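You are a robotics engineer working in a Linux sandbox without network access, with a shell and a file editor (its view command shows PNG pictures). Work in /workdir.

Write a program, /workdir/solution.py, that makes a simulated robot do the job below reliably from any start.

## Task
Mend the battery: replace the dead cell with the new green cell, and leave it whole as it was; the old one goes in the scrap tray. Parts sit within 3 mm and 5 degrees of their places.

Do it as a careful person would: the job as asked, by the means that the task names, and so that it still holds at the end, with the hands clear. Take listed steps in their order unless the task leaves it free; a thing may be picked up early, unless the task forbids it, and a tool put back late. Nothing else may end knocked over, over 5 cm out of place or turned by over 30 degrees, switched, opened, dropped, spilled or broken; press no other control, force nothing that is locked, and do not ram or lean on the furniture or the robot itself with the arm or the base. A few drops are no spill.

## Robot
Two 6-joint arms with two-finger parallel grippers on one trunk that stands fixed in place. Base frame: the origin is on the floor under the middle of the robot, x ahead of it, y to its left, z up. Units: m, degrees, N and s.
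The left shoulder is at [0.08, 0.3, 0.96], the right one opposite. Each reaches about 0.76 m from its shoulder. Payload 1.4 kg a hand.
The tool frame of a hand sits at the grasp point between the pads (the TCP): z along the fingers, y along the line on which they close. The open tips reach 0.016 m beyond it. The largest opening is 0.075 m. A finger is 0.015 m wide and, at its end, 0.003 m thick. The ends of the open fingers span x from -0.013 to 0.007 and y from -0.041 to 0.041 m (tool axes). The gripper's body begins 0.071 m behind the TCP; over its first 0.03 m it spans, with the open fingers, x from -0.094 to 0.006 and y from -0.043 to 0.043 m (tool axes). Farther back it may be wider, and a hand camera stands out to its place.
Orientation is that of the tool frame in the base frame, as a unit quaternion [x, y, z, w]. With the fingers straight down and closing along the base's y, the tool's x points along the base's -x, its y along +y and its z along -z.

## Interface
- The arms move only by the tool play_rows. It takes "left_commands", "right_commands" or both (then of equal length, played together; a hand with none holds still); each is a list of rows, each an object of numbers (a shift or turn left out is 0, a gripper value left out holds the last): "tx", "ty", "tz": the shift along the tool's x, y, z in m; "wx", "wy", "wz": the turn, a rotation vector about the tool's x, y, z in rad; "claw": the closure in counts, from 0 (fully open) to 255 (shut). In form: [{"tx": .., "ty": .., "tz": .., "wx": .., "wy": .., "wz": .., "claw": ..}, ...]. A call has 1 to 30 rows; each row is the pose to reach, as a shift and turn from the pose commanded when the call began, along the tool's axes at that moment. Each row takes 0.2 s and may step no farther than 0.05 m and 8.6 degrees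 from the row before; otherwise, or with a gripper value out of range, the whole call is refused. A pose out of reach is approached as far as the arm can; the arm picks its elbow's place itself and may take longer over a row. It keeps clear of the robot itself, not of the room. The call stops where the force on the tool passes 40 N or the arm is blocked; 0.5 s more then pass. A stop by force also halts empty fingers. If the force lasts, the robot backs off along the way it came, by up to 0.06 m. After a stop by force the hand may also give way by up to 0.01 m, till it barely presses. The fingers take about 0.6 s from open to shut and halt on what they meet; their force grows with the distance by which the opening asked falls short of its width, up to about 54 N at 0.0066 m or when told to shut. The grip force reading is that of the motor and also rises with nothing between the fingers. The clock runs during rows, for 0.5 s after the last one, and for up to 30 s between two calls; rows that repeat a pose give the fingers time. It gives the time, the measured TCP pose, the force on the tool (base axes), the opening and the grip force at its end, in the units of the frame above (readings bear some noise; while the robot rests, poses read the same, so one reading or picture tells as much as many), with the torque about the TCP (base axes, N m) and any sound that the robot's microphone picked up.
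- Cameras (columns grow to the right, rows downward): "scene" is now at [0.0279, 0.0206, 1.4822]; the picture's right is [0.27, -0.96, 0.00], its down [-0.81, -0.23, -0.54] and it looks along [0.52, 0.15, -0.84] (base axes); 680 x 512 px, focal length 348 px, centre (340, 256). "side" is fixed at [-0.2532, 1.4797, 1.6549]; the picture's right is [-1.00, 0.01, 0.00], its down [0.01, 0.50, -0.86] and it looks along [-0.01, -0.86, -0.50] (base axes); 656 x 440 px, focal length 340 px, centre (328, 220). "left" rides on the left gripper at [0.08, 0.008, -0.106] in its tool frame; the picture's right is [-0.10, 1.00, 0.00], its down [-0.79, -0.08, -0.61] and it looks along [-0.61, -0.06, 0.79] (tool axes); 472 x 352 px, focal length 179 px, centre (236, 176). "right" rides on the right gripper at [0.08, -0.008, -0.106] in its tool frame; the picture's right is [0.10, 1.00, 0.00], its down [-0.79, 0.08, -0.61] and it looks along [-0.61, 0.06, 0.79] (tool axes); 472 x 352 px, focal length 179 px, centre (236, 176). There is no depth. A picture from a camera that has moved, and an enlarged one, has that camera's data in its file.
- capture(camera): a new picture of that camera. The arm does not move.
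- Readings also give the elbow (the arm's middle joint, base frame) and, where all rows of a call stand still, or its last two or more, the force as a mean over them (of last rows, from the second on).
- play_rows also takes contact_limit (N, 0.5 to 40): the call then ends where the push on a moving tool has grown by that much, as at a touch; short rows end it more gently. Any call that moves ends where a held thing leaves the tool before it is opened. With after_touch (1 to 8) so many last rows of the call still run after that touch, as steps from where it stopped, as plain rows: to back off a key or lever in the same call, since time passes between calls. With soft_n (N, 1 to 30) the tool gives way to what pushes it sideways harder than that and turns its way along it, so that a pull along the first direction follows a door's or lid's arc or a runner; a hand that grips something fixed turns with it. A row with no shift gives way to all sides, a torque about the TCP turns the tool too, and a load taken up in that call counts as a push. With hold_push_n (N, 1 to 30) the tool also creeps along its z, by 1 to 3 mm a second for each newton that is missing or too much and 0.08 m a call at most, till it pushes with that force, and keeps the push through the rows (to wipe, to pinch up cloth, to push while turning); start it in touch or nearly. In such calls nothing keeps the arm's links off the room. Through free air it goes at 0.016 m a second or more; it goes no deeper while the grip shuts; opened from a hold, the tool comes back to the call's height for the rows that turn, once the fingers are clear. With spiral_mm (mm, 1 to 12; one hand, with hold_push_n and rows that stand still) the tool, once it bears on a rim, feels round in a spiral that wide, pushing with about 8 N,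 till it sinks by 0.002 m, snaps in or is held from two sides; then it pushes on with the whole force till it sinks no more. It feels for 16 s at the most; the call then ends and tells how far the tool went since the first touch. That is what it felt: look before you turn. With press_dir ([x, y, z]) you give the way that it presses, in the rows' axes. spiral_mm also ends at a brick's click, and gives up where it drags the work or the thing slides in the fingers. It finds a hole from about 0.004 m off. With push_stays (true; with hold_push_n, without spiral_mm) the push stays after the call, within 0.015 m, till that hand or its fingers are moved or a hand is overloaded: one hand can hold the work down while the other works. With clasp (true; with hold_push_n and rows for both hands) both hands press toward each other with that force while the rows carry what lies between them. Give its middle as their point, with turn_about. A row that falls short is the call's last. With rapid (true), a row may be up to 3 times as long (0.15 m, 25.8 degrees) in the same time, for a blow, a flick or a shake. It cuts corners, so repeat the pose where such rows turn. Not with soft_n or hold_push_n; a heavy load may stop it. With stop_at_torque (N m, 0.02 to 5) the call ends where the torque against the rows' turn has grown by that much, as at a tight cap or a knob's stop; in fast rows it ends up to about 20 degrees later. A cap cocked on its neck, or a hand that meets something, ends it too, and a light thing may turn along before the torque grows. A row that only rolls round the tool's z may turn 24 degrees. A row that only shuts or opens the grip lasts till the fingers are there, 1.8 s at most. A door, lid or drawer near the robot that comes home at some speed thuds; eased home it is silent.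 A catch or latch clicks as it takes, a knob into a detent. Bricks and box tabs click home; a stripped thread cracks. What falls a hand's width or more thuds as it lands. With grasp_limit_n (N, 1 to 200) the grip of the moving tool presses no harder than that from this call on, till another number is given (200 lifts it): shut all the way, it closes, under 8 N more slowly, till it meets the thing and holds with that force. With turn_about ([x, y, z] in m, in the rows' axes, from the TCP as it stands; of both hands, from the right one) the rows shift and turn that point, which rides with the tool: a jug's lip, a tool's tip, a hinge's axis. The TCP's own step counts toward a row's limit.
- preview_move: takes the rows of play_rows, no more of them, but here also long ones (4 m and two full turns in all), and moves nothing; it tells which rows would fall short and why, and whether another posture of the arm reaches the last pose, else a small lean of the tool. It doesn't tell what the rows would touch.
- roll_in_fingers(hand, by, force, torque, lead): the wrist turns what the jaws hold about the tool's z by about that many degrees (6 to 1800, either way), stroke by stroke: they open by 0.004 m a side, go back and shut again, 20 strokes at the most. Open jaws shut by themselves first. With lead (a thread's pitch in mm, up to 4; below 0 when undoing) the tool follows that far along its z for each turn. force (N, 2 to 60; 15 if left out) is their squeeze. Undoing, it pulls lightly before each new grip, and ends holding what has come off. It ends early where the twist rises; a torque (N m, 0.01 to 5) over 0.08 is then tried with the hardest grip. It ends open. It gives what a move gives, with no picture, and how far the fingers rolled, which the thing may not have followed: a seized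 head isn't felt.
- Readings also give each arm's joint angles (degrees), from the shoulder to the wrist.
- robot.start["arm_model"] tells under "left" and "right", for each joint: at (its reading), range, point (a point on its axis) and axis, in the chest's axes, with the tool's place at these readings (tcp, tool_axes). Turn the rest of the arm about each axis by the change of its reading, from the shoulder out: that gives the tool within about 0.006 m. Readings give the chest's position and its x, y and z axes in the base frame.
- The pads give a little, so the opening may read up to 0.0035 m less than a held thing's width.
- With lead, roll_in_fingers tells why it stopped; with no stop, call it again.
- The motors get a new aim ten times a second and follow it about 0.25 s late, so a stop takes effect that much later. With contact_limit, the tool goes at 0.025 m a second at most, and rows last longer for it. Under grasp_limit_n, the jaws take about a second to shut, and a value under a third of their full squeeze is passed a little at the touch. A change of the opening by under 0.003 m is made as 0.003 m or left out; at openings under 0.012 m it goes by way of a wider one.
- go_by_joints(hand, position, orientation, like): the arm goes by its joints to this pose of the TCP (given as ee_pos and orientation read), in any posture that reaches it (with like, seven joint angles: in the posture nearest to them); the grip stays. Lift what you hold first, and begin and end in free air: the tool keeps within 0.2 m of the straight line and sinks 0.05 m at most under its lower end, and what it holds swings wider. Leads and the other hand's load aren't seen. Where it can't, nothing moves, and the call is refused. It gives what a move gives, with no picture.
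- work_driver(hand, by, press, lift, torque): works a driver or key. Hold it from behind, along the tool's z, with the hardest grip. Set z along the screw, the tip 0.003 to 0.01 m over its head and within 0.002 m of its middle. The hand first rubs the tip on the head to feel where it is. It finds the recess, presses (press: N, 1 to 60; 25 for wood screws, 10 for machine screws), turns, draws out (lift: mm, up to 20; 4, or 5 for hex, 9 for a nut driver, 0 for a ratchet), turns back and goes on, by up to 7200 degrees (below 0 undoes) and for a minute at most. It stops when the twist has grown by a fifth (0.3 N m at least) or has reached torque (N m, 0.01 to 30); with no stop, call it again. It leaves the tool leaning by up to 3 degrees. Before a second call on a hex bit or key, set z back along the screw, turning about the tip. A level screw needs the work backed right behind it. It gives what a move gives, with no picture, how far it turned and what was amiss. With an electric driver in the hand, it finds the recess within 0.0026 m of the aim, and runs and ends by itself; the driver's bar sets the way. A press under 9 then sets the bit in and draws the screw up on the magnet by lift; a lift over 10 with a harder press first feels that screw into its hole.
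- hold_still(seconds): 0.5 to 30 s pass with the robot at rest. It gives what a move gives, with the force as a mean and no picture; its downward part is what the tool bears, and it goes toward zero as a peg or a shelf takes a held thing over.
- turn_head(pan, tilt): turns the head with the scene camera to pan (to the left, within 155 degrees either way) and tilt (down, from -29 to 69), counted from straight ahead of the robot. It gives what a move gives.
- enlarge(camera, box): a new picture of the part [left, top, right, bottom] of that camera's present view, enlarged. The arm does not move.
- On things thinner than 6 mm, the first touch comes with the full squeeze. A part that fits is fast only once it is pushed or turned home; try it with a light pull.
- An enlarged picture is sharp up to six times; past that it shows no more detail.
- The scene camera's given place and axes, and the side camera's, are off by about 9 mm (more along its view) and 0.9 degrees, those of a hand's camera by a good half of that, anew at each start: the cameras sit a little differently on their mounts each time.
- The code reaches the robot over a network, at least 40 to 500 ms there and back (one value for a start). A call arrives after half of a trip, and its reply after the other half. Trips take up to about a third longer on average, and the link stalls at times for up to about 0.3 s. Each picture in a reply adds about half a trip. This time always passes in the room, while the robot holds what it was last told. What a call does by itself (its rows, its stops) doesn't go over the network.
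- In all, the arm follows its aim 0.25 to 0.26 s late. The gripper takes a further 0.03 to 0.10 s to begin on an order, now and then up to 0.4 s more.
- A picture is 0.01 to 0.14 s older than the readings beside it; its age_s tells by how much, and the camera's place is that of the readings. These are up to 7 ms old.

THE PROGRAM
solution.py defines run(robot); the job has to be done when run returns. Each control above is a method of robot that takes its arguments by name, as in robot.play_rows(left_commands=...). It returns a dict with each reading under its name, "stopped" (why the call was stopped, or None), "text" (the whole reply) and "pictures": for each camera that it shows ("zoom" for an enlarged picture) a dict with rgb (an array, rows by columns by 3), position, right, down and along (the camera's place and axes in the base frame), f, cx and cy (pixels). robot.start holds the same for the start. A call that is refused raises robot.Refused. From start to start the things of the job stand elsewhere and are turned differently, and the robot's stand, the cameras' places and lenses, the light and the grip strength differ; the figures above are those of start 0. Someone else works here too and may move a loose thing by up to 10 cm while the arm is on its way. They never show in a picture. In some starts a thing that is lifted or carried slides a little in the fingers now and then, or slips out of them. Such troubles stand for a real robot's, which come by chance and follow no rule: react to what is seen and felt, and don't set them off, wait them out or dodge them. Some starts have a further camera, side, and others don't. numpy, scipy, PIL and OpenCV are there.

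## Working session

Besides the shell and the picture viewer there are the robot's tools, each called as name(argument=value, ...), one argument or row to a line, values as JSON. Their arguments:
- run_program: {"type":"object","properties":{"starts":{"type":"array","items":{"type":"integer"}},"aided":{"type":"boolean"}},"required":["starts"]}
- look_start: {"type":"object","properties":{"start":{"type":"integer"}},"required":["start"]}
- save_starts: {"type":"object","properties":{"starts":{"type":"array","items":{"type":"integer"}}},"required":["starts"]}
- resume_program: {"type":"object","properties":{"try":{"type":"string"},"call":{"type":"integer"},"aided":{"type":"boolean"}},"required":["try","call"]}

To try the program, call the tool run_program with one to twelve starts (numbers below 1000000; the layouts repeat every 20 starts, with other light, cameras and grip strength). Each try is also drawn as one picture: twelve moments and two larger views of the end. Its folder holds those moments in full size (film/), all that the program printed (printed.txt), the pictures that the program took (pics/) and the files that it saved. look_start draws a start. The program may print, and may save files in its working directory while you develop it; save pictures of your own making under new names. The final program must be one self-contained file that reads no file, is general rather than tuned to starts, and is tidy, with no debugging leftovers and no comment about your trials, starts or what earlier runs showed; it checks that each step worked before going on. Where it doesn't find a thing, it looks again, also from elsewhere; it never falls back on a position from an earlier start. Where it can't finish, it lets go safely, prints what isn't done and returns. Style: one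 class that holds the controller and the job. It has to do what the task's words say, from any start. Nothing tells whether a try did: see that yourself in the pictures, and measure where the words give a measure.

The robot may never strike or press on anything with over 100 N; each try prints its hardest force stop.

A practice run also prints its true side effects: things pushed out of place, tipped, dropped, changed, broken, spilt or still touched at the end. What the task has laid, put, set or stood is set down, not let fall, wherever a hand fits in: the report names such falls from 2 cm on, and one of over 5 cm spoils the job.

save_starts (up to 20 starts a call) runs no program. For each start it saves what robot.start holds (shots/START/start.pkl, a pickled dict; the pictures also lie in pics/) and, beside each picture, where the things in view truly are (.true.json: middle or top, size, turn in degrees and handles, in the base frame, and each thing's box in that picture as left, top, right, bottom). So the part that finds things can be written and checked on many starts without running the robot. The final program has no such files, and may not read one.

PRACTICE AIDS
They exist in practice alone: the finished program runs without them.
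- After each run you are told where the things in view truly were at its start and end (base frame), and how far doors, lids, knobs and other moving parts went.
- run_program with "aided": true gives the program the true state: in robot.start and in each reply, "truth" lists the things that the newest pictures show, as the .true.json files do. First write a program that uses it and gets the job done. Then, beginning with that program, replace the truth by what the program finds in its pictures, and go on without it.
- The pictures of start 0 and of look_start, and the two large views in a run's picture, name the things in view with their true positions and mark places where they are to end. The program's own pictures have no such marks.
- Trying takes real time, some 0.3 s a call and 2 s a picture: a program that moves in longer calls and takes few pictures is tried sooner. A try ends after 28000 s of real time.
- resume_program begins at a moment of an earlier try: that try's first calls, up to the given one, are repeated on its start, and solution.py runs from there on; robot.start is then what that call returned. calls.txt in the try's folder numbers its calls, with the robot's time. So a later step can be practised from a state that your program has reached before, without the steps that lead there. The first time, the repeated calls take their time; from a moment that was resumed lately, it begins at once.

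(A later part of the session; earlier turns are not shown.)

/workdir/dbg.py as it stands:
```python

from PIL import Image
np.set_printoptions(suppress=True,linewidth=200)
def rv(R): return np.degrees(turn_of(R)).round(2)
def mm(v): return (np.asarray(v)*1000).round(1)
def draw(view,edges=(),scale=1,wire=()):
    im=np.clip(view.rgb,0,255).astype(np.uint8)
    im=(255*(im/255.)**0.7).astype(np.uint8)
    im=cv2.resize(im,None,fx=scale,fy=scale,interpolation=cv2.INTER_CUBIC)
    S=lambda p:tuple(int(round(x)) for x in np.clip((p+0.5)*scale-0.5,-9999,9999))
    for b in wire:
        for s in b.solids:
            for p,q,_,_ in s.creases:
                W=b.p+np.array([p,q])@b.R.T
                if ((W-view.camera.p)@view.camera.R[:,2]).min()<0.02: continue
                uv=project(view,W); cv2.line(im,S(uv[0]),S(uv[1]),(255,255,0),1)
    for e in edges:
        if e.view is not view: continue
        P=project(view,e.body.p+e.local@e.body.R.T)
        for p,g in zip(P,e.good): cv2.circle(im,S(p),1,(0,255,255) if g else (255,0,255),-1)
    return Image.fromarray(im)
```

```bash
cd /workdir; cat src/c_plan.py src/d_move.py
```

```text
    # ------------------------------------------------------------ planning

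    def chart(self, view):
        """Lowers the map of clutter wherever this view shows free space."""
        self.clutter = np.minimum(self.clutter, clutter_in(view, self.known_things(), self.trunk))
        if self.bench_top().any():
            self.bench = shadow_of(MAP[self.bench_top()])

    def bench_top(self):
        """The part of the map where the bench is seen to be free of clutter, specks left out."""
        return widen(widen(self.clutter > 0, 2) == 0, 2) > 0

    def heights(self, without=()):
        """How high everything but these things stands on the map; between the robot and the bench lies nothing."""
        heights = self.clutter.copy()
        heights[shadow_of(np.vstack([MAP[self.bench], corners_of([self.trunk])])) & ~self.bench] = 0
        standing = [thing for thing in self.things if self.whole_of(thing).seen
                    and not (thing in without or thing.parent in without or self.holder_of(self.whole_of(thing)))]
        for body in standing + [self.trunk]:
            for solid in body.solids:
                corners = body.p + solid.corners @ body.R.T
                heights = np.maximum(heights, shadow_of(corners) * (corners[:, 2].max() - TABLE_Z))
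        return heights

    def maps(self, without):
        """The heights, widened by each of the margins; fingertips may brush the bare bench."""
        heights = self.heights(without)
        return [widen(np.where(heights > 0, heights, -0.004), margin / MAP_STEP) for margin in MARGINS]

    def spots_for(self, thing, gap, yaws=range(-180, 180, 15), spacing=4):
        """Poses for a thing on free bench, at least this gap all round. Roomy ones with a short, low way cost least."""
        heights = self.heights([thing])
        room = MAP_STEP * distance_transform_edt(self.bench_top() & (heights == 0))
        low, high = points_of(thing.solids).min(0), points_of(thing.solids).max(0)
        middles = MAP[::spacing, ::spacing][room[::spacing, ::spacing] > high[1] + gap] + thing.rest * UP
        p, R = np.repeat(middles, len(yaws), 0), np.tile(about_z(np.array(yaws)), (len(middles), 1, 1))
        spine, swing = np.linspace(low[0] + 0.6 * high[1], high[0] - 0.6 * high[1], 15), wrap(yaw_of(R) - yaw_of(thing.R))

        def under(share):
            along = about_z(yaw_of(thing.R) + share * swing)[:, None, :, 0]
            return map_index((thing.p + share * (p - thing.p))[:, None] + spine[:, None] * along)

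        spare, heights = room[under(1)].min(1) - high[1], widen(heights, (high[1] + 0.015) / MAP_STEP)
        hurdle = np.max([heights[under(share)].max(1) for share in np.arange(0.15, 1, 0.15)], 0)
        cost = (np.linalg.norm(p - thing.p, axis=1) / 0.1 + np.abs(swing) / 60 + np.maximum(hurdle - 0.04, 0) / 0.02
                + (np.maximum((0.032 if thing is self.shell else 0.045) - spare, 0) / 0.015) ** 2)
        return SimpleNamespace(p=p[spare > gap], R=R[spare > gap], cost=cost[spare > gap])

    def spots_in_tray(self, cell):
        """Poses for a cell on the tray's floor, level or with one end a little raised."""
        x, y, yaw, tilt = np.array(list(product(np.linspace(-0.03, 0.03, 5), (-0.012, 0, 0.012), range(0, 360, 15),
                                                (0, -12, 12)))).T
        R = Rot.from_euler("ZY", np.c_[yaw, tilt], degrees=True).as_matrix()
        corners = points_of(cell.solids) @ np.swapaxes(R, 1, 2)
        p = np.c_[x, y, 0.004 - corners[..., 2].min(1)]
        spare = (TRAY_INSIDE - np.abs(p[:, None] + corners)[..., :2]).min((1, 2))
        cost = np.abs(tilt) / 12 + (np.maximum(0.015 - spare, 0) / 0.008) ** 2
        fits = spare > 0.005
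        return SimpleNamespace(p=self.tray.p + p[fits] @ self.tray.R.T, R=self.tray.R @ R[fits], cost=cost[fits])

    def in_tray(self, cell):
        return cell.parent is None and (np.abs((cell.p - self.tray.p) @ self.tray.R) < np.r_[TRAY_INSIDE, 0.022]).all()

    def grasp_on(self, part, arm, along=0.0, lean=20, heading=0, side=0, origin=(0, 0, 0)):
        """A way to hold a part: the tool's pose in its axes, or in the shell's if it sits at that origin.

        A rough grasp (by the ends, off the middle or aslant) will do for moving the part but not for fitting it.
        A part with flat sides turns square to slanting fingers as they shut, which makes another grasp of it.
        """
        axes, endwise = poise(heading, lean, side), heading % 180 == 90
        squared = self.grasp_on(part, arm, along, lean, heading, 0, origin) if side and not part.rest else None
        opening, breadth = (0.075, np.ptp(points_of(part.solids)[:, 0])) if endwise else (part.opening, part.breadth)
        at, rough = (along, 0, part.waist) - part.pinch * axes[:, 2], endwise or along != 0 or side != 0
        at[2] = max(at[2], 0.001 - part.rest - (hand_cloud(opening) @ axes[2]).min())
        return SimpleNamespace(arm=arm, at=origin + at, axes=axes, opening=opening, breadth=breadth, rough=rough,
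                               squared=squared, name=(part.name, arm.hand, along, lean, heading, side),
                               cost=(lean / 20 - 1) ** 2 + 0.5 * (arm.hand == "right") + 3 * rough + abs(side) / 13)

    def grasps_on(self, thing):
        """All ways to hold a thing. The battery is held by the outermost part that is fast in it."""
        if thing is self.shell:
            handles = [part for part in (self.cover, self.strip) if part.fast][:1]
            return [self.grasp_on(part, self.left, 0, lean, heading, side, part.seat[0]) for part in handles
                    for lean, heading, side in product((10, 20, 30), (0, 180), (0, -6, 6))]
        ways, leans = [*product([0], thing.leans, (0, 180))], (-14, 0, 20, 35)
        if thing.parent is None:
            ways += [way for way in product((0, -thing.span, thing.span), leans, (0, 180), (0, -13, 13)) if way[0] or way[3]]
            ways += [*product([0], leans, (-90, 90))] if thing.rest else []
        return [self.grasp_on(thing, arm, *way) for arm in self.arms for way in ways]

    def press_grasp(self):
        """The right hand's pose in the shell's axes as its shut fingertips hold the connector down."""
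        axes = poise(90, 20, 22)
        return SimpleNamespace(arm=self.right, at=PRESS_SPOT - 0.016 * axes[:, 2], axes=axes, opening=0.0, cost=0.0)

    def toil(self, grasp, p, R, maps):
        """The cost of a grasp at each of these poses of the thing: it grows near joint limits and other things."""
        arm, p, R = grasp.arm, p + R @ grasp.at, R @ grasp.axes
        cost = np.full(len(p), np.inf)
        near = np.flatnonzero(np.linalg.norm(p - 0.19 * R[..., 2] - arm.chain.points[1], axis=1) < 0.62)
        hits = headroom(maps, arm.chain, hand_cloud(grasp.opening), p[near], R[near]) < 0
        near, tight = near[~hits[0]], np.where(hits.T, list(MARGINS.values()), 0).sum(1)[~hits[0]]
        if len(near):
            angles, short = self.angles_for(arm, p[near], R[near])
            room = np.degrees(np.minimum(angles - arm.chain.limits[0], arm.chain.limits[1] - angles)).min(1)
            cost[near] = np.where((short < 0.001) & (room > 4), tight + (np.maximum(25 - room, 0) / 11) ** 2, np.inf)
        return cost

    def work_cost(self, p, R):
        """The cost of all the work on the battery at each of these poses of it."""
        duties = [self.press_grasp()]
        duties += [self.grasp_on(part, self.left, *part.pull, origin=part.seat[0]) for part in (self.cover, self.strip) if part.fast]
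        duties += [self.grasp_on(part, self.left, origin=part.seat[0]) for part in (self.cover, self.cells[0], self.cells[-1])]
        maps, cost = self.maps([self.shell]), np.zeros(len(p))
        for duty in duties:
            open_ = np.isfinite(cost)
            cost[open_] += self.toil(duty, p[open_], R[open_], maps) * (1.5 if duty.arm is self.right else 0.5)
        return cost

    def parking_cost(self, p, R):
        """The cost of laying the next part aside, were the battery at this pose."""
        part, before = self.cover if self.cover.fast else self.strip, self.snapshot()
        self.put(self.shell, None, p, R, LYING)
        spots = self.spots_for(part, 0.01)
        some, grasp = np.argsort(spots.cost)[::1 + len(spots.p) // 600], self.grasp_on(part, self.left, *part.pull)
        cost = spots.cost[some] + self.toil(grasp, spots.p[some], spots.R[some], self.maps([part]))
        self.restore(before)
        return 0.6 * cost.min(initial=np.inf)

    def work_spots(self):
        """Some well spread poses for the battery where both hands can work on it."""
        spots = self.spots_for(self.shell, 0.007, yaw_of(self.shell.R) + np.arange(-70, 71, 10), 3)
        cost, best = spots.cost + self.work_cost(spots.p, spots.R), []
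        for i in np.argsort(cost)[:np.isfinite(cost).sum()]:
            if len(best) < 16 and all(np.linalg.norm(spots.p[i] - spots.p[j]) > 0.04 for j in best):
                best.append(i)
        return SimpleNamespace(p=spots.p[best], R=spots.R[best],
                               cost=cost[best] + [self.parking_cost(spots.p[i], spots.R[i]) for i in best])

    def grasp_costs(self, thing, grasps, without=()):
        """What it costs to take a thing in each of these grasps, where it is now. One that has failed costs more."""
        maps = self.maps([self.whole_of(thing), *without])
        return np.array([grasp.cost + self.failed.count(grasp.name) + self.toil(grasp, thing.p[None], thing.R[None], maps)[0]
                         for grasp in grasps])

    def plan(self, thing, goals, seating):
        """The best grasp for taking a thing to one of the goals, which may be its seat: (grasp, p, R, True).

        Where no grasp suits both ends, the pose is a stop on the bench, from where another one does: (..., False).
        """
        arm, grasps = self.holder_of(thing), self.grasps_on(thing)
        there = self.maps([thing, self.shell] if seating else [thing])
        if arm:
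            grasps = [SimpleNamespace(**{**vars(arm.grasp), "at": -thing.at @ thing.axes, "axes": thing.axes.T})] + grasps
            first = np.r_[0.0, np.full(len(grasps) - 1, np.inf)]
        else:
            first = self.grasp_costs(thing, grasps)
        if not np.isfinite(first).any() or not len(goals.p):
            raise RuntimeError(f"there is no room to move the {thing.name}")
        worthy = [i for i, grasp in enumerate(grasps) if not grasp.rough or first[i] < first.min() + 1]
        grasps, first = [grasps[i] for i in worthy], first[worthy]
        holds, regrip = [grasp.squared or grasp for grasp in grasps], thing is not self.shell
        last = np.array([np.full(len(goals.p), np.inf) if seating and hold.rough or np.isinf(cost) and not regrip
                         else goals.cost + self.toil(hold, goals.p, goals.R, there) for hold, cost in zip(holds, first)])
        total = first[:, None] + last
        if regrip and total.min() > first.min() + 6:
            stops, there = self.spots_for(thing, 0.018, range(-180, 180, 30), 9), self.maps([thing])
            stay = np.array([self.toil(hold, stops.p, stops.R, there) for hold in holds])
            onward = stay + np.array([hold.cost for hold in holds])[:, None] + last.min(1, keepdims=True)
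            detour = 4 + first[:, None] + stay + 0.4 * stops.cost + onward.min(0)
            if detour.min(initial=np.inf) < total.min():
                best, stop = np.unravel_index(np.argmin(detour), detour.shape)
                return grasps[best], stops.p[stop], stops.R[stop], False
        if not np.isfinite(total.min()):
            raise RuntimeError(f"no hand can take the {thing.name} where it has to go")
        best, goal = np.unravel_index(np.argmin(total), total.shape)
        return grasps[best], goals.p[goal], goals.R[goal], True

    def way_to(self, arm, p, R):
        """The poses through which to take the tool and its load to this one: up, across and down.

        The way across may bend, and the turn may come early or late. A load is kept low, and over the bench;
        a cell keeps over bare bench where it can, since it would roll far off anything else that it fell on.
        """
        cloud, load, start = hand_cloud(arm.width), self.load_of(arm), arm.tool.p
        for part in self.parts_of(load) if load else []:
            cloud = np.vstack([cloud, (part.p + cloud_of(part.solids, 0.015) @ part.R.T - start) @ arm.tool.R])
        swing = self.angles_for(arm, p, R)[0] - arm.joints.angles
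        axes = forward(arm.chain, arm.joints.angles + arm.joints.errors + np.linspace(0, 1, 41)[:, None] * swing)[1]
        levels = np.arange(min(start[2], p[2], 0.97), 0.975, 0.008)

        def above(point, axes_there):
            points = np.c_[np.tile(point[:2], (len(levels), 1)), np.maximum(levels, point[2])]
            reached = self.angles_for(arm, points, np.tile(axes_there, (len(levels), 1, 1)))[1] < 0.003
            return points[np.maximum.accumulate(np.arange(len(levels)) * reached)]

        def legs(*corners):
            return np.concatenate([np.linspace(*corners[:2], 21), np.linspace(*corners[1:], 21)[1:]])

        a, b, maps, ways = above(start, arm.tool.R), above(p, R), self.maps([])[1:3], []
        clearance = 0.028 if load is self.cover else 0.016  # The tall cover can slide far down in the fingers.
        bends = sorted(product(np.arange(-3, 4) * 0.06, repeat=2), key=np.linalg.norm)
        for bend, turned in product(bends, (20, 4, 36)):
            cost = levels * (2 if load else 0.5) + np.linalg.norm(bend) / 2 + abs(turned - 20) / 1000
            if ways and min(way[0] for way in ways) < cost[0] - 0.02:
                break
            middle = np.c_[(a + b)[:, :2] / 2 + bend, np.maximum((a + b)[:, 2] / 2, levels)]
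            points, turns = legs(a, middle, b), axes[legs(0, turned, 40).round().astype(int)]
            close, wide = headroom(maps, arm.chain, cloud, points[:, 0] * (1, 1, 0), turns)
            room = np.r_[close[:3], wide[3:-3], close[-3:]][:, None] + points[..., 2]
            cost += 20 * np.maximum(clearance - room, 0).sum(0) + 0.3 * bool(load and not self.bench[map_index(middle[0])])
            if load and load.rest:
                cost += 2 * np.linalg.norm(np.diff(points[:, 0], axis=0), axis=1) @ (maps[1][map_index(points[1:, 0])] > 0)
            if not ways or cost.min() < min(way[0] for way in ways):
                short = self.angles_for(arm, np.vstack(points[5:-1:5]), np.repeat(turns[5:-1:5], len(a), 0))[1]
                cost += 1000 * np.maximum(short.reshape(-1, len(a)).max(0) - 0.003, 0)
                ways.append((cost.min(), cost.argmin(), middle[cost.argmin()], turned))
        _, i, middle, turned = min(ways, key=lambda way: way[0])
        poses = [(a[i], arm.tool.R, a[i] - start), (middle, axes[turned], np.r_[middle - (a[i] + b[i]) / 2, turned - 20]),
                 (b[i], R, b[i] - p)]
        return [(point, axes_there) for point, axes_there, aside in poses if np.linalg.norm(aside) > 0.003] + [(p, R)]

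    # ------------------------------------------------------------ moving

    def angles_for(self, arm, p, R):
        """The joint readings at which the tool truly has this pose (or poses), and how far they fall short."""
        axes = R @ arm.tool.axes.T
        angles, short = inverse(arm.chain, p - axes @ arm.tool.at - arm.base.p, axes)
        return angles - arm.joints.errors, short

    def play(self, arm, rows, **options):
        """Plays rows, and checks that they ran through, or to the touch they feel for, and that the load is still held."""
        reply = self.note(self.robot.play_rows(**{arm.hand + "_commands": rows}, **options))
        load = self.load_of(arm)
        if load and arm.width < arm.grasp.breadth - 0.007:
            self.lay(load, load.p, yaw_of(load.R))
            load.known = False
            raise RuntimeError(f"the {load.name} slipped out of the fingers")
        if reply["stopped"] and not {"spiral_mm", "contact_limit"} & set(options):
            raise RuntimeError(f"the {arm.hand} arm was stopped: {reply['stopped']}")

    def move(self, arm, p, R=None, step=0.025, **options):
        """Takes the tool to a pose along a straight line."""
        angles, short = self.angles_for(arm, p, arm.tool.R if R is None else R)
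        if short > 0.015:
            raise RuntimeError(f"the {arm.hand} arm does not reach that far")
        shift, swing = forward(arm.chain, angles)[0] - arm.p, angles - arm.joints.angles
        turning = np.degrees(abs(swing[0]) + abs(swing[1:4].sum()) + np.abs(swing[4:]).sum())
        count = int(np.ceil(max(np.linalg.norm(shift) / step, turning / 7.5, 1)))
        shares = np.arange(1, min(count, 30) + 1)[:, None] / count
        axes = forward(arm.chain, arm.joints.angles + shares * swing)[1]
        self.play(arm, [dict(zip(("tx", "ty", "tz", "wx", "wy", "wz"), row.tolist()))
                        for row in np.c_[shares * shift @ arm.R, turn_of(arm.R.T @ axes)]], **options)
        if count > 30:
            self.move(arm, p, R, step, **options)

    def settle(self, arm, p, R, within, step=0.025):
        """Moves till the readings say that the tool is there, in spite of the joints' friction."""
        for _ in range(4):
            self.move(arm, p, R, step)
            error = np.linalg.norm(np.r_[arm.tool.p - p, 0.06 * turn_of(R.T @ arm.tool.R)])
            if error < within:
                return
        if error > within + 0.004:
            raise RuntimeError(f"the {arm.hand} hand does not get to its place")

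    def travel(self, arm, p, R):
        """Takes the tool and its load to a pose: up, across and down, by the shortest and lowest way that is clear."""
        for point, axes in self.way_to(arm, p, R):
            self.settle(arm, point, axes, 0.02)

    def rise(self, arm, by, step=0.01):
        self.move(arm, arm.tool.p + by * UP, step=step)

    def carry(self, thing, p, R, how, **options):
        """Takes a held thing to a pose in one of the ways above."""
        axes = R @ thing.axes.T
        how(self.holder_of(thing), p - axes @ thing.at, axes, **options)

    def grip(self, arm, opening):
        self.play(arm, [{"claw": claw_for(opening)}] * 2)

    def push_down(self, arm, force, **options):
        self.play(arm, [{}] * 8, hold_push_n=force, press_dir=(-UP @ arm.R).tolist(), **options)

    def parked(self, arm):
        return np.linalg.norm(arm.tool.p - PARKS[arm.hand][0]) < 0.04

    def park(self, *arms):
        for arm in arms:
            if not self.parked(arm):
                self.travel(arm, *PARKS[arm.hand])

    # ------------------------------------------------------------ handling

    def clasp(self, thing, grasp):
        """Shuts the fingers on a thing, after two looks at it on the way down."""
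        arm, whole = grasp.arm, self.whole_of(thing)

        def pose(above):
            return thing.p + thing.R @ grasp.at + above * UP, thing.R @ grasp.axes

        self.sounds = ""
        self.grip(arm, grasp.opening)
        self.travel(arm, *pose(0.06))
        if not arm.aligned:
            self.align_eye(arm, whole)
        self.look([whole], arm)
        self.settle(arm, *pose(0.022), 0.003)
        self.look([whole], arm)
        self.settle(arm, *pose(0), 0.0018, step=0.008)
        if whole is self.shell and not self.home:
            self.home = whole.p, yaw_of(whole.R)
        hold = grasp.squared or grasp
        off = (((arm.tool.p - thing.p) @ thing.R - hold.at) @ hold.axes) * [1, 0, 1]
        arm.grasp = SimpleNamespace(**{**vars(hold), "at": hold.at + hold.axes @ off})
        self.grip(arm, 0)
        if not -0.005 < arm.width - grasp.breadth < 0.004:
            raise RuntimeError(f"the fingers did not close on the {thing.name}")

    def take_hold(self, thing, arm):
        """From now on the thing goes with the hand."""
        R = arm.tool.R @ arm.grasp.axes.T
        self.put(thing, arm.tool, arm.tool.p - R @ arm.grasp.at, R, HELD)
        thing.fast = False

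    def pick_up(self, thing, grasp):
        self.park(*[arm for arm in self.arms if arm is not grasp.arm])
        self.failed.append(grasp.name)
        self.clasp(thing, grasp)
        self.failed.pop()
        if "pop" in self.sounds:  # The part by which the battery is held has sprung its catches.
            self.push_down(grasp.arm, 30)
        self.take_hold(thing, grasp.arm)
        self.rise(grasp.arm, 0.022, step=0.003)
        self.look_round(grasp.arm)

    def let_go(self, arm):
        """Opens the fingers, and draws them up clear of what they held."""
        self.grip(arm, arm.grasp.opening)
        arm.grasp = None
        self.rise(arm, 0.055)

    def set_down(self, thing, p, R, container=None):
        """Carries a held thing to a pose on the bench or in a container, lets go of it there and looks at it."""
        arm, above = self.holder_of(thing), 0.04 if container else 0.02
        if container:
            at, axes = (p - container.p) @ container.R, container.R.T @ R
        self.carry(thing, p + above * UP, R, self.travel)
        self.look_round(arm)
        if container:
            p, R = container.p + container.R @ at, container.R @ axes
        hanging = arm.force[2]
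        for above in (0.008, -0.003, -0.003):
            self.carry(thing, p + above * UP, R, self.move, step=0.004, contact_limit=15)
            if self.reading["stopped"] or arm.force[2] > hanging + 9 or thing.p[2] < p[2] + 0.002:
                break
        self.lay(thing, thing.p, yaw_of(thing.R))
        self.let_go(arm)
        self.look([thing], arm)

    def fetch(self, thing, goals, seating=False):
        """Gets a thing into a hand that can take it to one of the goals, and returns that goal."""
        for _ in range(8):
            grasp, p, R, direct = self.plan(thing, goals, seating)
            if not self.holder_of(thing):
                self.pick_up(thing, grasp)
            elif direct:
                return p, R
            else:
                self.set_down(thing, p, R)
        raise RuntimeError(f"the {thing.name} does not come to lie the right way")

    def set_aside(self, thing, reserved=()):
        """Lays a thing on free bench, if it can be away from the poses that are reserved for the battery."""
        spots = self.spots_for(thing, 0.018, range(-180, 180, 30), 8) if thing.rest else self.spots_for(thing, 0.01)
        for p, R in reserved:
            spots.cost += 10 * (np.abs((spots.p - p) @ R)[:, :2] < (0.22, 0.09)).all(1)
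        self.set_down(thing, *self.fetch(thing, spots))

    def make_room(self, thing):
        """Moves the loose parts that keep the fingers from a thing."""
        grasps = self.grasps_on(thing)
        for other in (self.strip, self.cover):
            if other is not thing and other.parent is None and not self.holder_of(thing) and (
                    self.grasp_costs(thing, grasps, [other]).min() + 8 < self.grasp_costs(thing, grasps).min()):
                self.set_aside(other)
```

```bash
cd /workdir; cat src/e_job.py; cat x0.py
```

```text
    # ------------------------------------------------------------ the steps of the job

    def survey(self):
        """Finds the things, sets the left hand's camera right and maps the bench."""
        self.park(*self.arms)
        if not self.shell.known:
            self.find(self.shell)
        if not self.left.aligned:
            way = unit((self.shell.p - self.left.chain.points[0]) * [1, 1, 0])
            self.travel(self.left, self.shell.p - 0.06 * way + 0.13 * UP, poise(np.degrees(np.arctan2(way[1], way[0])), 10))
            self.align_eye(self.left, self.shell)
            self.chart(self.look([self.shell], self.left)[1])
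        for thing in (self.tray, self.new_cell):
            if not thing.known:
                self.find(thing)
        self.park(*self.arms)
        self.chart(self.shoot("left"))
        self.chart(self.shoot("scene", bench_grid(MAP.mean((0, 1)), 0.3, 0.3, TABLE_Z).reshape(-1, 3)))

    def free_new_cell(self):
        """Lays the new cell in the open if it is hard to get at, or takes up the room that the battery needs."""
        cell, before = self.new_cell, self.snapshot()
        self.put(cell, self.shell, *self.seat_of(cell), SEATED)
        wanted = self.work_spots()
        self.restore(before)
        if (self.holder_of(cell) or self.grasp_costs(cell, self.grasps_on(cell)).min() > 2
                or self.work_spots().cost.min(initial=np.inf) > wanted.cost.min(initial=np.inf) + 3):
            self.set_aside(cell, [(wanted.p[i], wanted.R[i]) for i in np.argsort(wanted.cost)[:1]])

    def bring_battery(self):
        """Moves the battery to where both hands can work on it, unless it lies well enough."""
        spots, p, R = self.work_spots(), self.shell.p, self.shell.R
        here = self.work_cost(p[None], R[None])[0] + self.parking_cost(p, R)
        if not (self.battery_lies_flat() and here < spots.cost.min(initial=np.inf) + 3):
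            self.set_down(self.shell, *self.fetch(self.shell, spots))

    def pull_off(self, part):
        """Pulls a part out of its catches with the left hand, while the right one holds the shell down."""
        press, grasp = self.press_grasp(), self.grasp_on(part, self.left, *part.pull)

        def press_pose(above):
            return self.shell.p + self.shell.R @ press.at + above * UP, self.shell.R @ press.axes

        self.park(self.left)
        self.grip(self.right, 0.04)
        self.travel(self.right, *press_pose(0.07))
        if not self.right.aligned:
            self.align_eye(self.right, self.shell)
        self.look([self.shell], self.right)
        self.grip(self.right, 0)
        self.clasp(part, grasp)
        self.settle(self.right, *press_pose(0.006), 0.0025)
        self.push_down(self.right, 22, push_stays=True)
        p, R = self.left.tool.p, self.left.tool.R
        try:
            for stroke in (1, 2):
                peel = turn(-np.radians(3 * stroke) * self.shell.R[:, 1])
                self.move(self.left, self.left.tool.p + 0.015 * UP, peel @ R, step=0.002)
                if "pop" in self.sounds:
                    break
        finally:
            if "pop" in self.sounds:
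                self.take_hold(part, self.left)
        if part.fast:
            self.move(self.left, p, R, step=0.003)
            raise RuntimeError(f"the {part.name} did not come off")
        self.rise(self.right, 0.04)
        self.park(self.right)
        self.rise(self.left, 0.03)
        self.loosen(self.shell, NUDGED)
        self.look_round(self.left)

    def take_off(self, part):
        """Takes the cover or the strip off the battery and lays it aside."""
        if part.fast:
            self.make_room(part)
            self.bring_battery()
            self.pull_off(part)
        if part.parent:
            self.set_aside(part)

    def scrap_dead_cell(self):
        if not self.dead_cell:
            self.park(*self.arms)
            self.sort_cells(self.look([self.shell]))
        cell = self.dead_cell
        if not self.in_tray(cell):
            self.make_room(cell)
            self.set_down(cell, *self.fetch(cell, self.spots_in_tray(cell)), self.tray)
        if not self.in_tray(cell):
            raise RuntimeError("the dead cell is not in the tray")

    def sits(self, part, arm):
        """Looks whether a part lies down in its seat: it is measured to, or the pictures suit that just as well."""
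        views, before = self.look([part, self.shell], arm), self.snapshot()
        if (np.abs(self.off_seat(part)) < (0.004, 0.003, 0.0025)).all():
            return True
        free = self.score(part, self.fit(views, [part, self.shell], 0.004))
        self.restore(before)
        self.put(part, self.shell, *self.seat_of(part), SEATED)
        seated = self.score(part, self.fit(views, [self.shell], 0.004))
        self.restore(before)
        return seated > free - 0.05

    def seat(self, part):
        """Brings a held part in line over its seat, lowers it and presses it in. Tells whether it went home."""
        arm, self.sounds = self.holder_of(part), ""
        for _ in range(3):
            self.carry(part, *self.seat_of(part, 0.04), self.travel)
            self.look([part, self.shell], arm)
            if np.abs(self.off_seat(part) - 0.04 * UP).max() < 0.012:
                break
        for _ in range(6):
            self.carry(part, *self.seat_of(part, part.hover), self.move, step=0.008)
            self.look([part, self.shell], arm, untouched=self.shell)
            off = self.off_seat(part)
            if np.abs(off[:, :2]).max() < 0.001 and np.ptp(off[:, 2]) < 0.003:
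                break
        for above in np.arange(part.hover - 0.004, -0.0055, -0.004):
            self.carry(part, *self.seat_of(part, above), self.move, step=0.002)
        for push in part.pushes + [None]:
            if "snap" in self.sounds if part.pull else self.sits(part, arm):
                return True
            if push:
                self.push_down(arm, **push)
        self.rise(arm, 0.01, step=0.003)
        self.carry(part, *self.seat_of(part, 0.04), self.move, step=0.008)
        return False

    def put_in(self, part):
        """Puts a part into its seat; the strip and the cover have to snap home."""
        if not part.fast:
            self.make_room(part)
            p, R = self.seat_of(part)
            self.fetch(part, SimpleNamespace(p=p[None], R=R[None], cost=np.zeros(1)), seating=True)
            arm = self.holder_of(part)
            if not any(self.seat(part) for _ in range(3)):
                raise RuntimeError(f"the {part.name} does not go home")
            self.put(part, self.shell, *self.seat_of(part), LOOSE)
            part.fast = bool(part.pull)
        else:
            arm = self.left
            self.clasp(part, self.grasp_on(part, arm))
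            self.push_down(arm, 30)
        self.let_go(arm)
        if not self.sits(part, arm):
            raise RuntimeError(f"the {part.name} does not sit in its place")
        self.put(part, self.shell, *self.seat_of(part), SEATED)

    def put_battery_back(self):
        """Takes the battery to the free spot that is nearest to where it lay, unless it lies there still."""
        (p, yaw), shell = self.home, self.shell
        if not self.battery_lies_flat() or np.linalg.norm(shell.p - p) > 0.03 or abs(wrap(yaw_of(shell.R) - yaw)) > 12:
            spots = self.spots_for(shell, 0.003, yaw + np.array([-8, 0, 8]), 2)
            spots.cost = np.linalg.norm(spots.p - p, axis=1) / 0.004 + np.abs(wrap(yaw_of(spots.R) - yaw)) / 4
            near = np.argsort(spots.cost)[:250]
            self.set_down(shell, *self.fetch(shell, SimpleNamespace(p=spots.p[near], R=spots.R[near], cost=spots.cost[near])))

    def finish(self):
        """Takes the hands clear and looks the work over."""
        self.park(*self.arms)
        self.look([self.shell, self.cover])
        self.look([self.tray, self.dead_cell])
        self.scrap_dead_cell()
        self.park(*self.arms)

    def recover(self):
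        """After a step that failed: frees the hands of what they did not lift, and finds what has gone astray."""
        for arm in self.arms[::-1]:
            load = self.load_of(arm)
            if load:
                self.grip(arm, 0)
            elif arm.grasp:
                self.let_go(arm)
            if arm.tool.p[2] < TABLE_Z + 0.06:
                self.rise(arm, 0.04)
        for thing in sorted(self.things, key=lambda thing: bool(self.holder_of(thing))):
            thing.known |= thing.fast
            if thing.seen and not thing.known:
                expected, held = corners_of([thing]), self.holder_of(thing)
                if held:
                    thing.known = True
                    self.set_aside(thing)
                else:
                    self.find(thing)
                if held or np.abs(corners_of([thing]) - expected).max() < 0.004:
                    self.least_score = max(self.least_score - 0.1, 0.25)  # It was only hard to see.

    def persist(self, step):
        """Tries a step a few times, putting things right in between, and tells whether it worked."""
        self.least_score = FAIR_SCORE
        for attempt in range(7):
            try:
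                if attempt:
                    self.recover()
                step()
                return True
            except (RuntimeError, self.robot.Refused) as trouble:
                print(f"Trouble: {trouble}")
        return False

    def stand_down(self):
        """Puts down what the hands hold, on a free spot or else right below, and takes them clear."""
        def unload(arm):
            if self.load_of(arm):
                self.set_aside(self.load_of(arm))

        def release(arm):
            load = self.load_of(arm)
            if load:
                for _ in range(3):
                    self.push_down(arm, 6)
                self.lay(load, load.p, yaw_of(load.R))
            if arm.grasp:
                self.let_go(arm)

        for step, arm in product((unload, release, self.park), self.arms[::-1]):
            try:
                step(arm)
            except (RuntimeError, self.robot.Refused) as trouble:
                print(f"Trouble: {trouble}")

    def mend(self):
        steps = [("finding the things", self.survey),
                 ("getting at the new cell", self.free_new_cell),
                 ("taking the cover off", lambda: self.take_off(self.cover)),
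                 ("taking the clamp strip off", lambda: self.take_off(self.strip)),
                 ("putting the dead cell in the scrap tray", self.scrap_dead_cell),
                 ("putting the new cell in", lambda: self.put_in(self.new_cell)),
                 ("fitting the clamp strip", lambda: self.put_in(self.strip)),
                 ("fitting the cover", lambda: self.put_in(self.cover)),
                 ("putting the battery back in its place", self.put_battery_back),
                 ("the last check", self.finish)]
        for number, (_, step) in enumerate(steps):
            if not self.persist(step):
                self.stand_down()
                print("Not done: " + "; ".join(name for name, _ in steps[number:]))
                return
        print("The battery is mended, and the dead cell is in the scrap tray.")


def run(robot):
    BatteryMender(robot).mend()
```

```bash
cd /workdir; grep -h LEG runs/034_*/log.txt | head -30; for s in 112 116; do echo == $s; cat runs/034_start$s/printed.txt | head -30; done
```

```text
[217 300.8]    LEG 2 1 [446.3 341.9 818.4]
[248 331.3]    LEG 2 1 [478.4 326.8 818.3]
[92 121.8]    LEG 1 50 [493.3 329.3 841.4]
[213 263.4]    LEG 1 59 [425.1 184.9 809.8]
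== 112
Trouble: the cover slipped out of the fingers
The battery is mended, and the dead cell is in the scrap tray.
== 116
Trouble: the cover slipped out of the fingers
Trouble: the new cell slipped out of the fingers
The battery is mended, and the dead cell is in the scrap tray.
```

View /workdir/runs/034_start116/film.png

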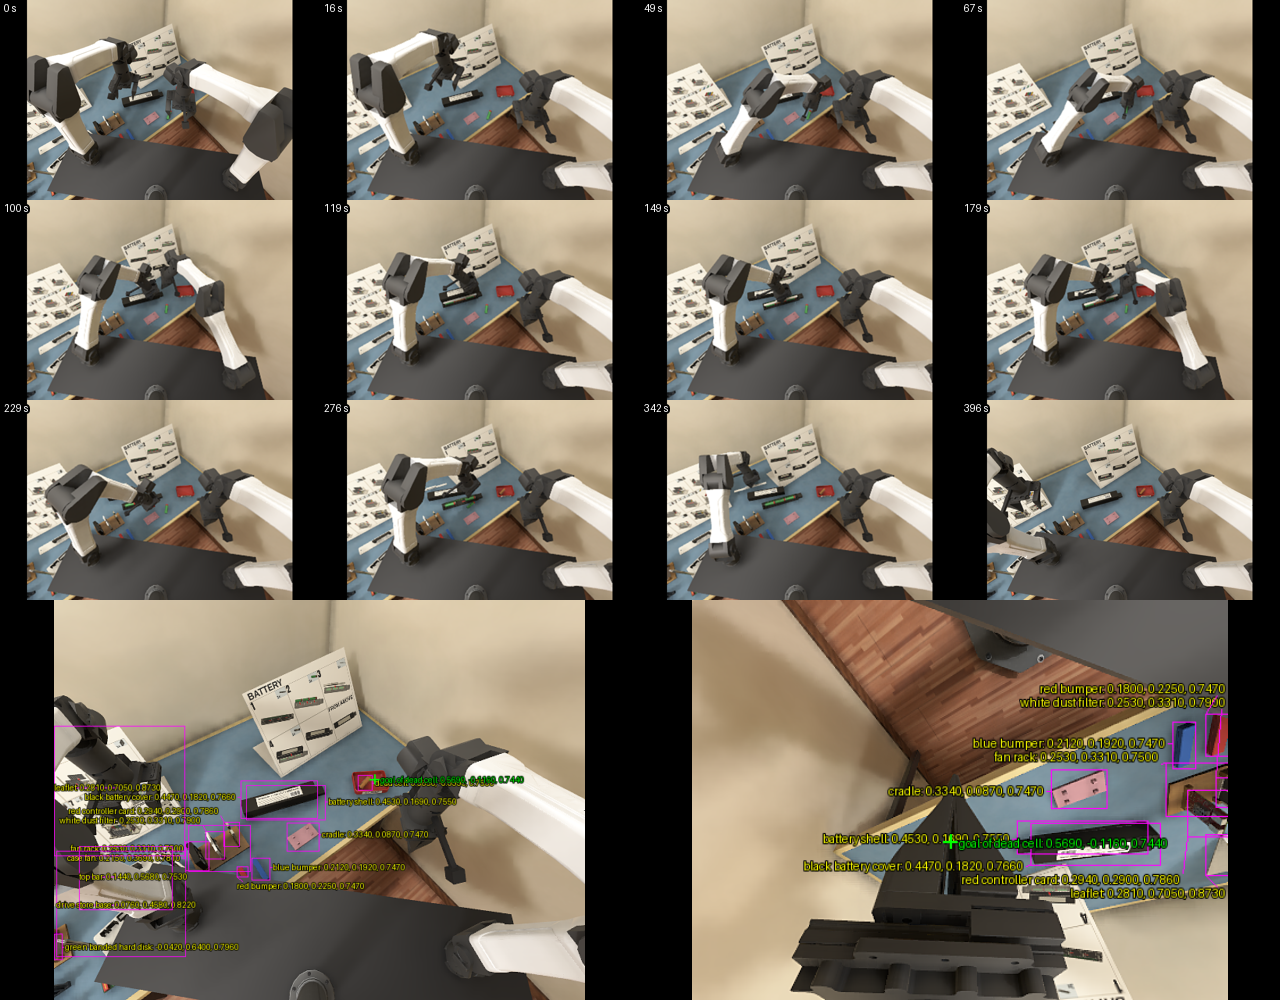

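```bash
cd /workdir; for s in 112 116; do echo == $s; grep -n -i -B14 -A10 "slipped" runs/034_start$s/log.txt | cut -c1-220 | head -70; done
```

```text
== 112
321-[275 313.3]        play left 2 [] p [556.2 132.4 787.5] F [-0.1, -0.2, 0.7] w 0.0744
322-[278 313.3]   fit100 r4 cover:0.92(305/330,76/81)
323-[278 313.3]   fit101 r12 cover:0.92(305/330,76/81)
324-[279 315.2]        play left 3 [] p [555.3 132.9 764.3] F [-1.4, 0.5, 0.6] w 0.0744
325-[280 316.1]        play left 1 [] p [556.7 132.9 763.5] F [-1.5, 0.7, 0.1] w 0.0744
326-[281 317.9]        play left 2 [] p [557.5 131.7 762.7] F [2.7, -0.3, 0.5] w 0.0492
327-[282 320.1]        play left 8 [] p [555.8 133.5 780.9] F [-0.2, -0.2, -1.5] w 0.0492
328-[285 320.1]   fit102 r4 battery:0.86(141/159,42/52) cover:0.90(172/195,37/39) dead cell:0.74(38/51,15/25) scrap tray:0.92(54/58,20/20)
329-[285 320.1]   fit103 r12 battery:0.86(141/160,42/52) cover:0.90(172/195,37/39) dead cell:0.74(38/51,15/25) scrap tray:0.92(54/58,20/20)
330-[285 320.1]      in hand cover [-0.5  0.2 -0.8] [-0.29  0.16 -0.06]
331-[285 320.1] plan cover left lean 20   -> [379.4 286.3 748. ] -67 tilt 0 True 0.0s
332-[285 320.1] seat cover
333-[286 320.1]    !! stopped in row 3 (left hand): the held thing left the tool; the commanded pose is now the measured one None
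334-[286 322.8]        play left 3 [] p [556.  131.8 837.3] F [-1.8, 0.3, -0.5] w 0.0
335:[286 322.8] FAIL in travel the cover slipped out of the fingers
336:[286 322.8] FAIL in seat the cover slipped out of the fingers
337:[286 322.8] FAIL in put_in the cover slipped out of the fingers
338-[286 322.8] RECOVER
339-[287 324.4]        play left 2 [] p [556.4 131.4 837.4] F [-1.5, 0.3, 0.5] w 0.0752
340-[288 326.3]        play left 6 [] p [556.9 131.2 893.7] F [0.6, -0.6, 1.3] w 0.0752
341-[288 326.3] find cover
342-[290 326.3]   fit104 r12 cover:0.99(265/266,64/64)
343-[290 326.3]   fit105 r12 cover:0.99(265/266,64/64)
344-[290 326.3]    state [('battery', [379.7, 286.6, 740.0], -67.4), ('cover', [554.7, 129.6, 740.0], -63.7), ('dead cell', [592.2, -106.1, 754.3], -28.4), ('scrap tray', [592.7, -104.9, 739.9], -44.3)]
345-[290 326.3] put_in cover
346-[290 326.3] plan cover left lean 20   -> [379.7 286.6 748. ] -67 tilt 0 True 0.5s
347-[290 326.3] clasp cover ('cover', 'left', 0, 20, 0, 0)
== 116
92-[85 108.0]        play right 1 [] p [502.   52.3 792.9] F [0.6, -0.6, -1.2] w 0.0
93-[86 111.8]        play right 16 [] p [ 239.9 -179.8  959.7] F [1.1, 0.7, 0.7] w 0.0
94-[87 113.2]        play left 4 [] p [471.6 129.2 814.2] F [0.5, 0.5, -2.2] w 0.0493
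95-[90 113.2]   fit33 r4 battery:0.21(63/148,0/62) cover:0.93(199/217,44/45) new cell:0.85(122/145,73/92) scrap tray:0.82(59/71,34/34)
96-[90 113.2]   fit34 r12 battery:0.86(129/149,54/64) cover:0.95(204/216,44/45) new cell:0.86(124/145,75/92) scrap tray:0.82(59/71,34/34)
97-[90 113.2]      in hand cover [ 0.7  0.1 -0.4] [0.02 0.21 0.21]
98-[90 113.2]      off seat cover [[5.6, -1.0, 32.1], [5.3, -5.5, 43.4]]
99-[90 113.2] set_aside cover
100-[90 113.2] plan cover left lean 30  rough -> [478. 386. 740.] -75 tilt 0 True 3.0s
101-[90 113.2] set_down cover
102-[91 119.0]        play left 2 [] p [471.5 128.7 841. ] F [0.1, -0.8, -1.5] w 0.0493
103-[92 119.0]    !! stopped in row 11 (left hand): the held thing left the tool; the commanded pose is now the measured one None
104-[92 121.8]        play left 14 [] p [490.  279.3 844.7] F [-1.6, -0.3, 0.2] w 0.0
105-[92 121.8]    LEG 1 50 [493.3 329.3 841.4]
106:[92 121.8] FAIL in travel the cover slipped out of the fingers
107:[92 121.8] FAIL in set_down the cover slipped out of the fingers
108:[92 121.8] FAIL in set_aside the cover slipped out of the fingers
109-[92 121.8] RECOVER
110-[93 123.4]        play left 2 [] p [490.  279.6 844.8] F [0.8, -0.3, 0.4] w 0.0748
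111-[94 125.2]        play left 6 [] p [490.  279.5 896.9] F [-0.1, -0.3, -0.8] w 0.0748
112-[94 125.2] find cover
113-[96 125.2]   fit35 r12 cover:0.95(268/280,66/70)
114-[96 125.2]   fit36 r12 cover:0.95(268/280,66/70)
115-[96 125.2]    state [('battery', [447.6, 187.2, 740.0], -63.2), ('cover', [475.5, 290.1, 740.0], -68.2), ('new cell', [399.5, 2.2, 750.0], -0.2), ('scrap tray', [559.5, -113.8, 740.0], -77.4)]
116-[96 125.2] == step done True
117-[96 125.2]    state [('battery', [447.6, 187.2, 740.0], -63.2), ('cover', [475.5, 290.1, 740.0], -68.2), ('new cell', [399.5, 2.2, 750.0], -0.2), ('scrap tray', [559.5, -113.8, 740.0], -77.4)]
118-[96 125.2] bring_battery
--
239-[205 252.1]   fit73 r4 new cell:0.97(62/62,23/23)
240-[205 252.1]   fit74 r12 new cell:0.97(62/62,23/23)
241-[206 253.9]        play left 3 [] p [394.3   1.3 762.8] F [0.5, 0.2, 0.5] w 0.0319
242-[207 255.5]        play left 2 [] p [395.3   1.6 761.8] F [-1.2, 2.1, 0.5] w 0.0171
243-[208 257.7]        play left 8 [] p [394.2   2.  781.5] F [-0.6, 0.2, -1.7] w 0.0171
244-[211 257.7]   fit75 r4 battery:0.79(69/85,25/36) cover:0.68(14/21,3/6) clamp strip:none dead cell:0.78(7/9,0/0) new cell:0.81(28/34,16/18) scrap tray:0.65(27/43,16/17)
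245-[211 257.7]   fit76 r12 battery:0.81(70/85,26/36) cover:0.66(14/22,3/7) clamp strip:none dead cell:0.78(7/9,0/0) new cell:0.81(28/34,16/18) scrap tray:0.67(27/43,15/15)
246-[211 257.7]      in hand new cell [ 0.2  0.1 -0.1] [ 0.   -0.34 -0.08]
247-[211 257.7] plan new cell left lean 20   -> [426.8 180.5 757.4] -63 tilt 0 True 0.2s
248-[211 257.7] seat new cell
249-[212 260.2]        play left 1 [] p [393.4   2.2 804.3] F [-0.8, 0.2, -1.2] w 0.0171
250-[213 260.2]    !! stopped in row 14 (left hand): the held thing left the tool; the commanded pose is now the measured one None
251-[213 263.4]        play left 19 [] p [415.4 130.8 810.6] F [2.0, -0.8, 0.0] w 0.0
252-[213 263.4]    LEG 1 59 [425.1 184.9 809.8]
253:[213 263.4] FAIL in travel the new cell slipped out of the fingers
254:[213 263.4] FAIL in seat the new cell slipped out of the fingers
255:[213 263.4] FAIL in put_in the new cell slipped out of the fingers
256-[213 263.4] RECOVER
257-[214 264.6]        play left 2 [] p [415.4 131.1 810.2] F [0.3, -0.2, 0.2] w 0.0319
258-[215 266.4]        play left 6 [] p [415.6 130.5 864.1] F [2.6, -0.9, -0.1] w 0.0319
259-[215 266.4] find new cell
260-[218 266.4]   fit77 r12 battery:0.71(504/707,231/371)
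261-[218 266.4]   fit78 r12 battery:0.67(507/755,225/373)
262-[218 266.4]   fit79 r12 battery:0.69(485/702,215/362)
263-[218 266.4]   fit80 r12 battery:0.81(645/797,304/399)
264-[218 266.4]   fit81 r12 battery:0.65(476/727,201/366)
265-[220 266.4]   fit82 r12 new cell:0.76(130/168,83/102)
```

```bash
cd /workdir; cat dbg2.py | head -120; cat mk.sh; cat x3.py; cat x0.py | wc -l
```

```text
import pickle,time
class Dbg(BatteryMender):
    def __init__(s,robot):
        s.nfit=0; s.truth={}; s.ncall=0; s.quiet=False
        super().__init__(robot)
    def note(s,r):
        s.ncall+=1
        for t in r.get('truth') or []:
            if 'centre' in t: s.truth[t['name']]=t
        if r.get('stopped') or r.get('heard'): s.say('   !!',r.get('stopped'),r.get('heard'))
        return super().note(r)
    def say(s,*a):
        with open('log.txt','a') as f: print(f'[{s.ncall} {s.reading["t"]}]',*a,file=f)
    def fit(s,views,things,reach,guess=None):
        s.nfit+=1
        st={k:v for k,v in vars(s).items() if k in('frames','things','cov','trunk','arms','left','right','shell','cover','strip','cells','new_cell','tray','dead_cell','cameras','bench','clutter','home','reading')}
        st['reading']={k:v for k,v in s.reading.items() if k not in('pictures','truth')}
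        pickle.dump((st,[SimpleNamespace(**{**vars(v),'rgb':None}) for v in views],things,reach,guess),open(f'fit{s.nfit:03d}.pkl','wb'))
        e=super().fit(views,things,reach,guess)
        for i,v in enumerate(views): draw(v,e).save(f'fit{s.nfit:03d}_{i}.jpg',quality=85)
        def d(t):
            own=[x for x in e if x.body in s.parts_of(t)]
            if not own: return t.name+':none'
            g=np.concatenate([x.good[x.telling] for x in own]); a=np.concatenate([x.across[x.telling] for x in own])
            return f'{t.name}:{s.score(t,e,3):.2f}({g.sum()}/{len(g)},{g[a].sum()}/{a.sum()})'
        s.say(f'  fit{s.nfit} r{reach*1000:.0f}',' '.join(d(t) for t in things))
        return e
    def shoot(s,camera,points=None):
        v=super().shoot(camera,points); v.file=s.ncall; v.gain=s.gains[camera]; return v
    def state(s):
        s.say('   state',[(t.name,mm(t.p).tolist(),round(float(yaw_of(t.R)),1)) for t in s.things if t.known and t.parent is not s.shell])
    def dump(s,name):
        r=s.robot; s.robot=None; pickle.dump(vars(s),open(name,'wb')); s.robot=r
    def plan(s,thing,goals,seating):
        t0=time.process_time(); g,p,R,d=super().plan(thing,goals,seating)
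        s.say('plan',thing.name,g.arm.hand,'lean',round(float(np.degrees(np.arcsin(g.axes[0,2])))),'flip' if g.axes[1,1]<0 else '','rough' if g.rough else '','->',mm(p),round(float(yaw_of(R))),'tilt',round(float(np.degrees(np.arcsin(R[2,0])))),d,f'{time.process_time()-t0:.1f}s')
        return g,p,R,d
    def missing_in(s,views,things,u=None):
        v=super().missing_in(views,things,u)
        if v: s.say('   MISSING',[t.name for t in v])
        for t in things:
            if s.holder_of(t): s.say('     in hand',t.name,mm(-t.at@t.axes-s.holder_of(t).grasp.at),rv(s.holder_of(t).grasp.axes@t.axes))
            if t is not s.shell and s.shell in things and t is not s.tray and np.abs(s.off_seat(t)).max()<0.06: s.say('     off seat',t.name,mm(s.off_seat(t)).tolist())
        return v
    def persist(s,step):
        ok=super().persist(step); s.say('== step done',ok); s.state()
        if step==s.survey: s.dump('state.pkl')
        return ok
    def settle(s,arm,p,R,within,step=0.025):
        n=s.ncall
        try: super().settle(arm,p,R,within,step)
        finally:
            e=np.linalg.norm(np.r_[arm.tool.p-p,0.06*turn_of(R.T@arm.tool.R)])
            if within>0.01 and (s.ncall-n>1 or e>0.015): s.say('   LEG',s.ncall-n,round(e*1000),mm(p))
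    def recover(s):
        s.say('RECOVER'); super().recover(); s.state()
    def play(s,arm,rows,**o):
        try: super().play(arm,rows,**o)
        finally:
            r=s.reading; s.say('       play',arm.hand,len(rows),list(o),'p',mm(arm.tool.p),'F',r[arm.hand+'_force'],'w',arm.width)
for _n in ('survey','bring_battery','pull_off','clasp','set_down','seat','put_in','find','travel','sort_cells','set_aside'):
    def _w(n):
        def f(s,*a,**k):
            if n!='travel': s.say(n,*[x.name for x in a if hasattr(x,'name')])
            try: return getattr(BatteryMender,n)(s,*a,**k)
            except RuntimeError as e:
                s.say('FAIL in',n,e); raise
        return f
    setattr(Dbg,_n,_w(_n))
#!/bin/bash
cat src/*.py dbg.py dbg2.py $1 > solution.py
def run(robot):
    x=Dbg(robot)
    try: x.mend()
    finally: x.dump('state_end.pkl')
4
```

```bash
cd /workdir; cat src/*.py x0.py > /tmp/final.py; tail -12 /tmp/final.py; echo ---; cat x0.py; echo ---; awk 'length>120{print FILENAME":"FNR": "length}' src/*.py; python3 - <<'E'
import ast,re,collections
src=open('/tmp/final.py').read(); t=ast.parse(src)
words=collections.Counter(re.findall(r'[A-Za-z_]\w*',src))
for n in ast.walk(t):
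    if isinstance(n,(ast.FunctionDef,ast.ClassDef)) and words[n.name]<2: print('unused def',n.name)
for n in t.body:
    if isinstance(n,ast.Assign):
        for x in ast.walk(n.targets[0]):
            if isinstance(x,ast.Name) and words[x.id]<2: print('unused const',x.id)
    if isinstance(n,(ast.Import,ast.ImportFrom)):
        for a in n.names:
            if words[a.asname or a.name]<2: print('unused import',a.name)
for f in ast.walk(t):
    if isinstance(f,ast.FunctionDef):
        st={x.id for x in ast.walk(f) if isinstance(x,ast.Name) and isinstance(x.ctx,ast.Store)}|{a.arg for a in f.args.args}
        ld={x.id for x in ast.walk(f) if isinstance(x,ast.Name) and isinstance(x.ctx,ast.Load)}
        u=st-ld-{'_','self'}
        if u: print(f.name,'unused',u)
E
```

```text
                 ("putting the battery back in its place", self.put_battery_back),
                 ("the last check", self.finish)]
        for number, (_, step) in enumerate(steps):
            if not self.persist(step):
                self.stand_down()
                print("Not done: " + "; ".join(name for name, _ in steps[number:]))
                return
        print("The battery is mended, and the dead cell is in the scrap tray.")


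def run(robot):
    BatteryMender(robot).mend()
---


def run(robot):
    BatteryMender(robot).mend()
---
src/a_head.py:60: 121
src/a_head.py:113: 122
src/a_head.py:123: 123
src/a_head.py:357: 121
src/a_head.py:439: 122
src/a_head.py:489: 127
src/a_head.py:498: 125
src/b_core.py:107: 122
src/b_core.py:258: 126
src/b_core.py:324: 122
src/b_core.py:350: 124
src/b_core.py:396: 121
src/b_core.py:407: 122
src/b_core.py:410: 125
src/b_core.py:417: 122
src/b_core.py:430: 132
src/c_plan.py:38: 122
src/c_plan.py:88: 125
src/c_plan.py:113: 133
src/c_plan.py:114: 127
src/c_plan.py:144: 125
src/c_plan.py:155: 122
src/c_plan.py:165: 121
src/c_plan.py:212: 123
src/c_plan.py:214: 123
src/c_plan.py:220: 122
src/d_move.py:11: 123
src/e_job.py:11: 124
src/e_job.py:158: 126
unused def __init__
```

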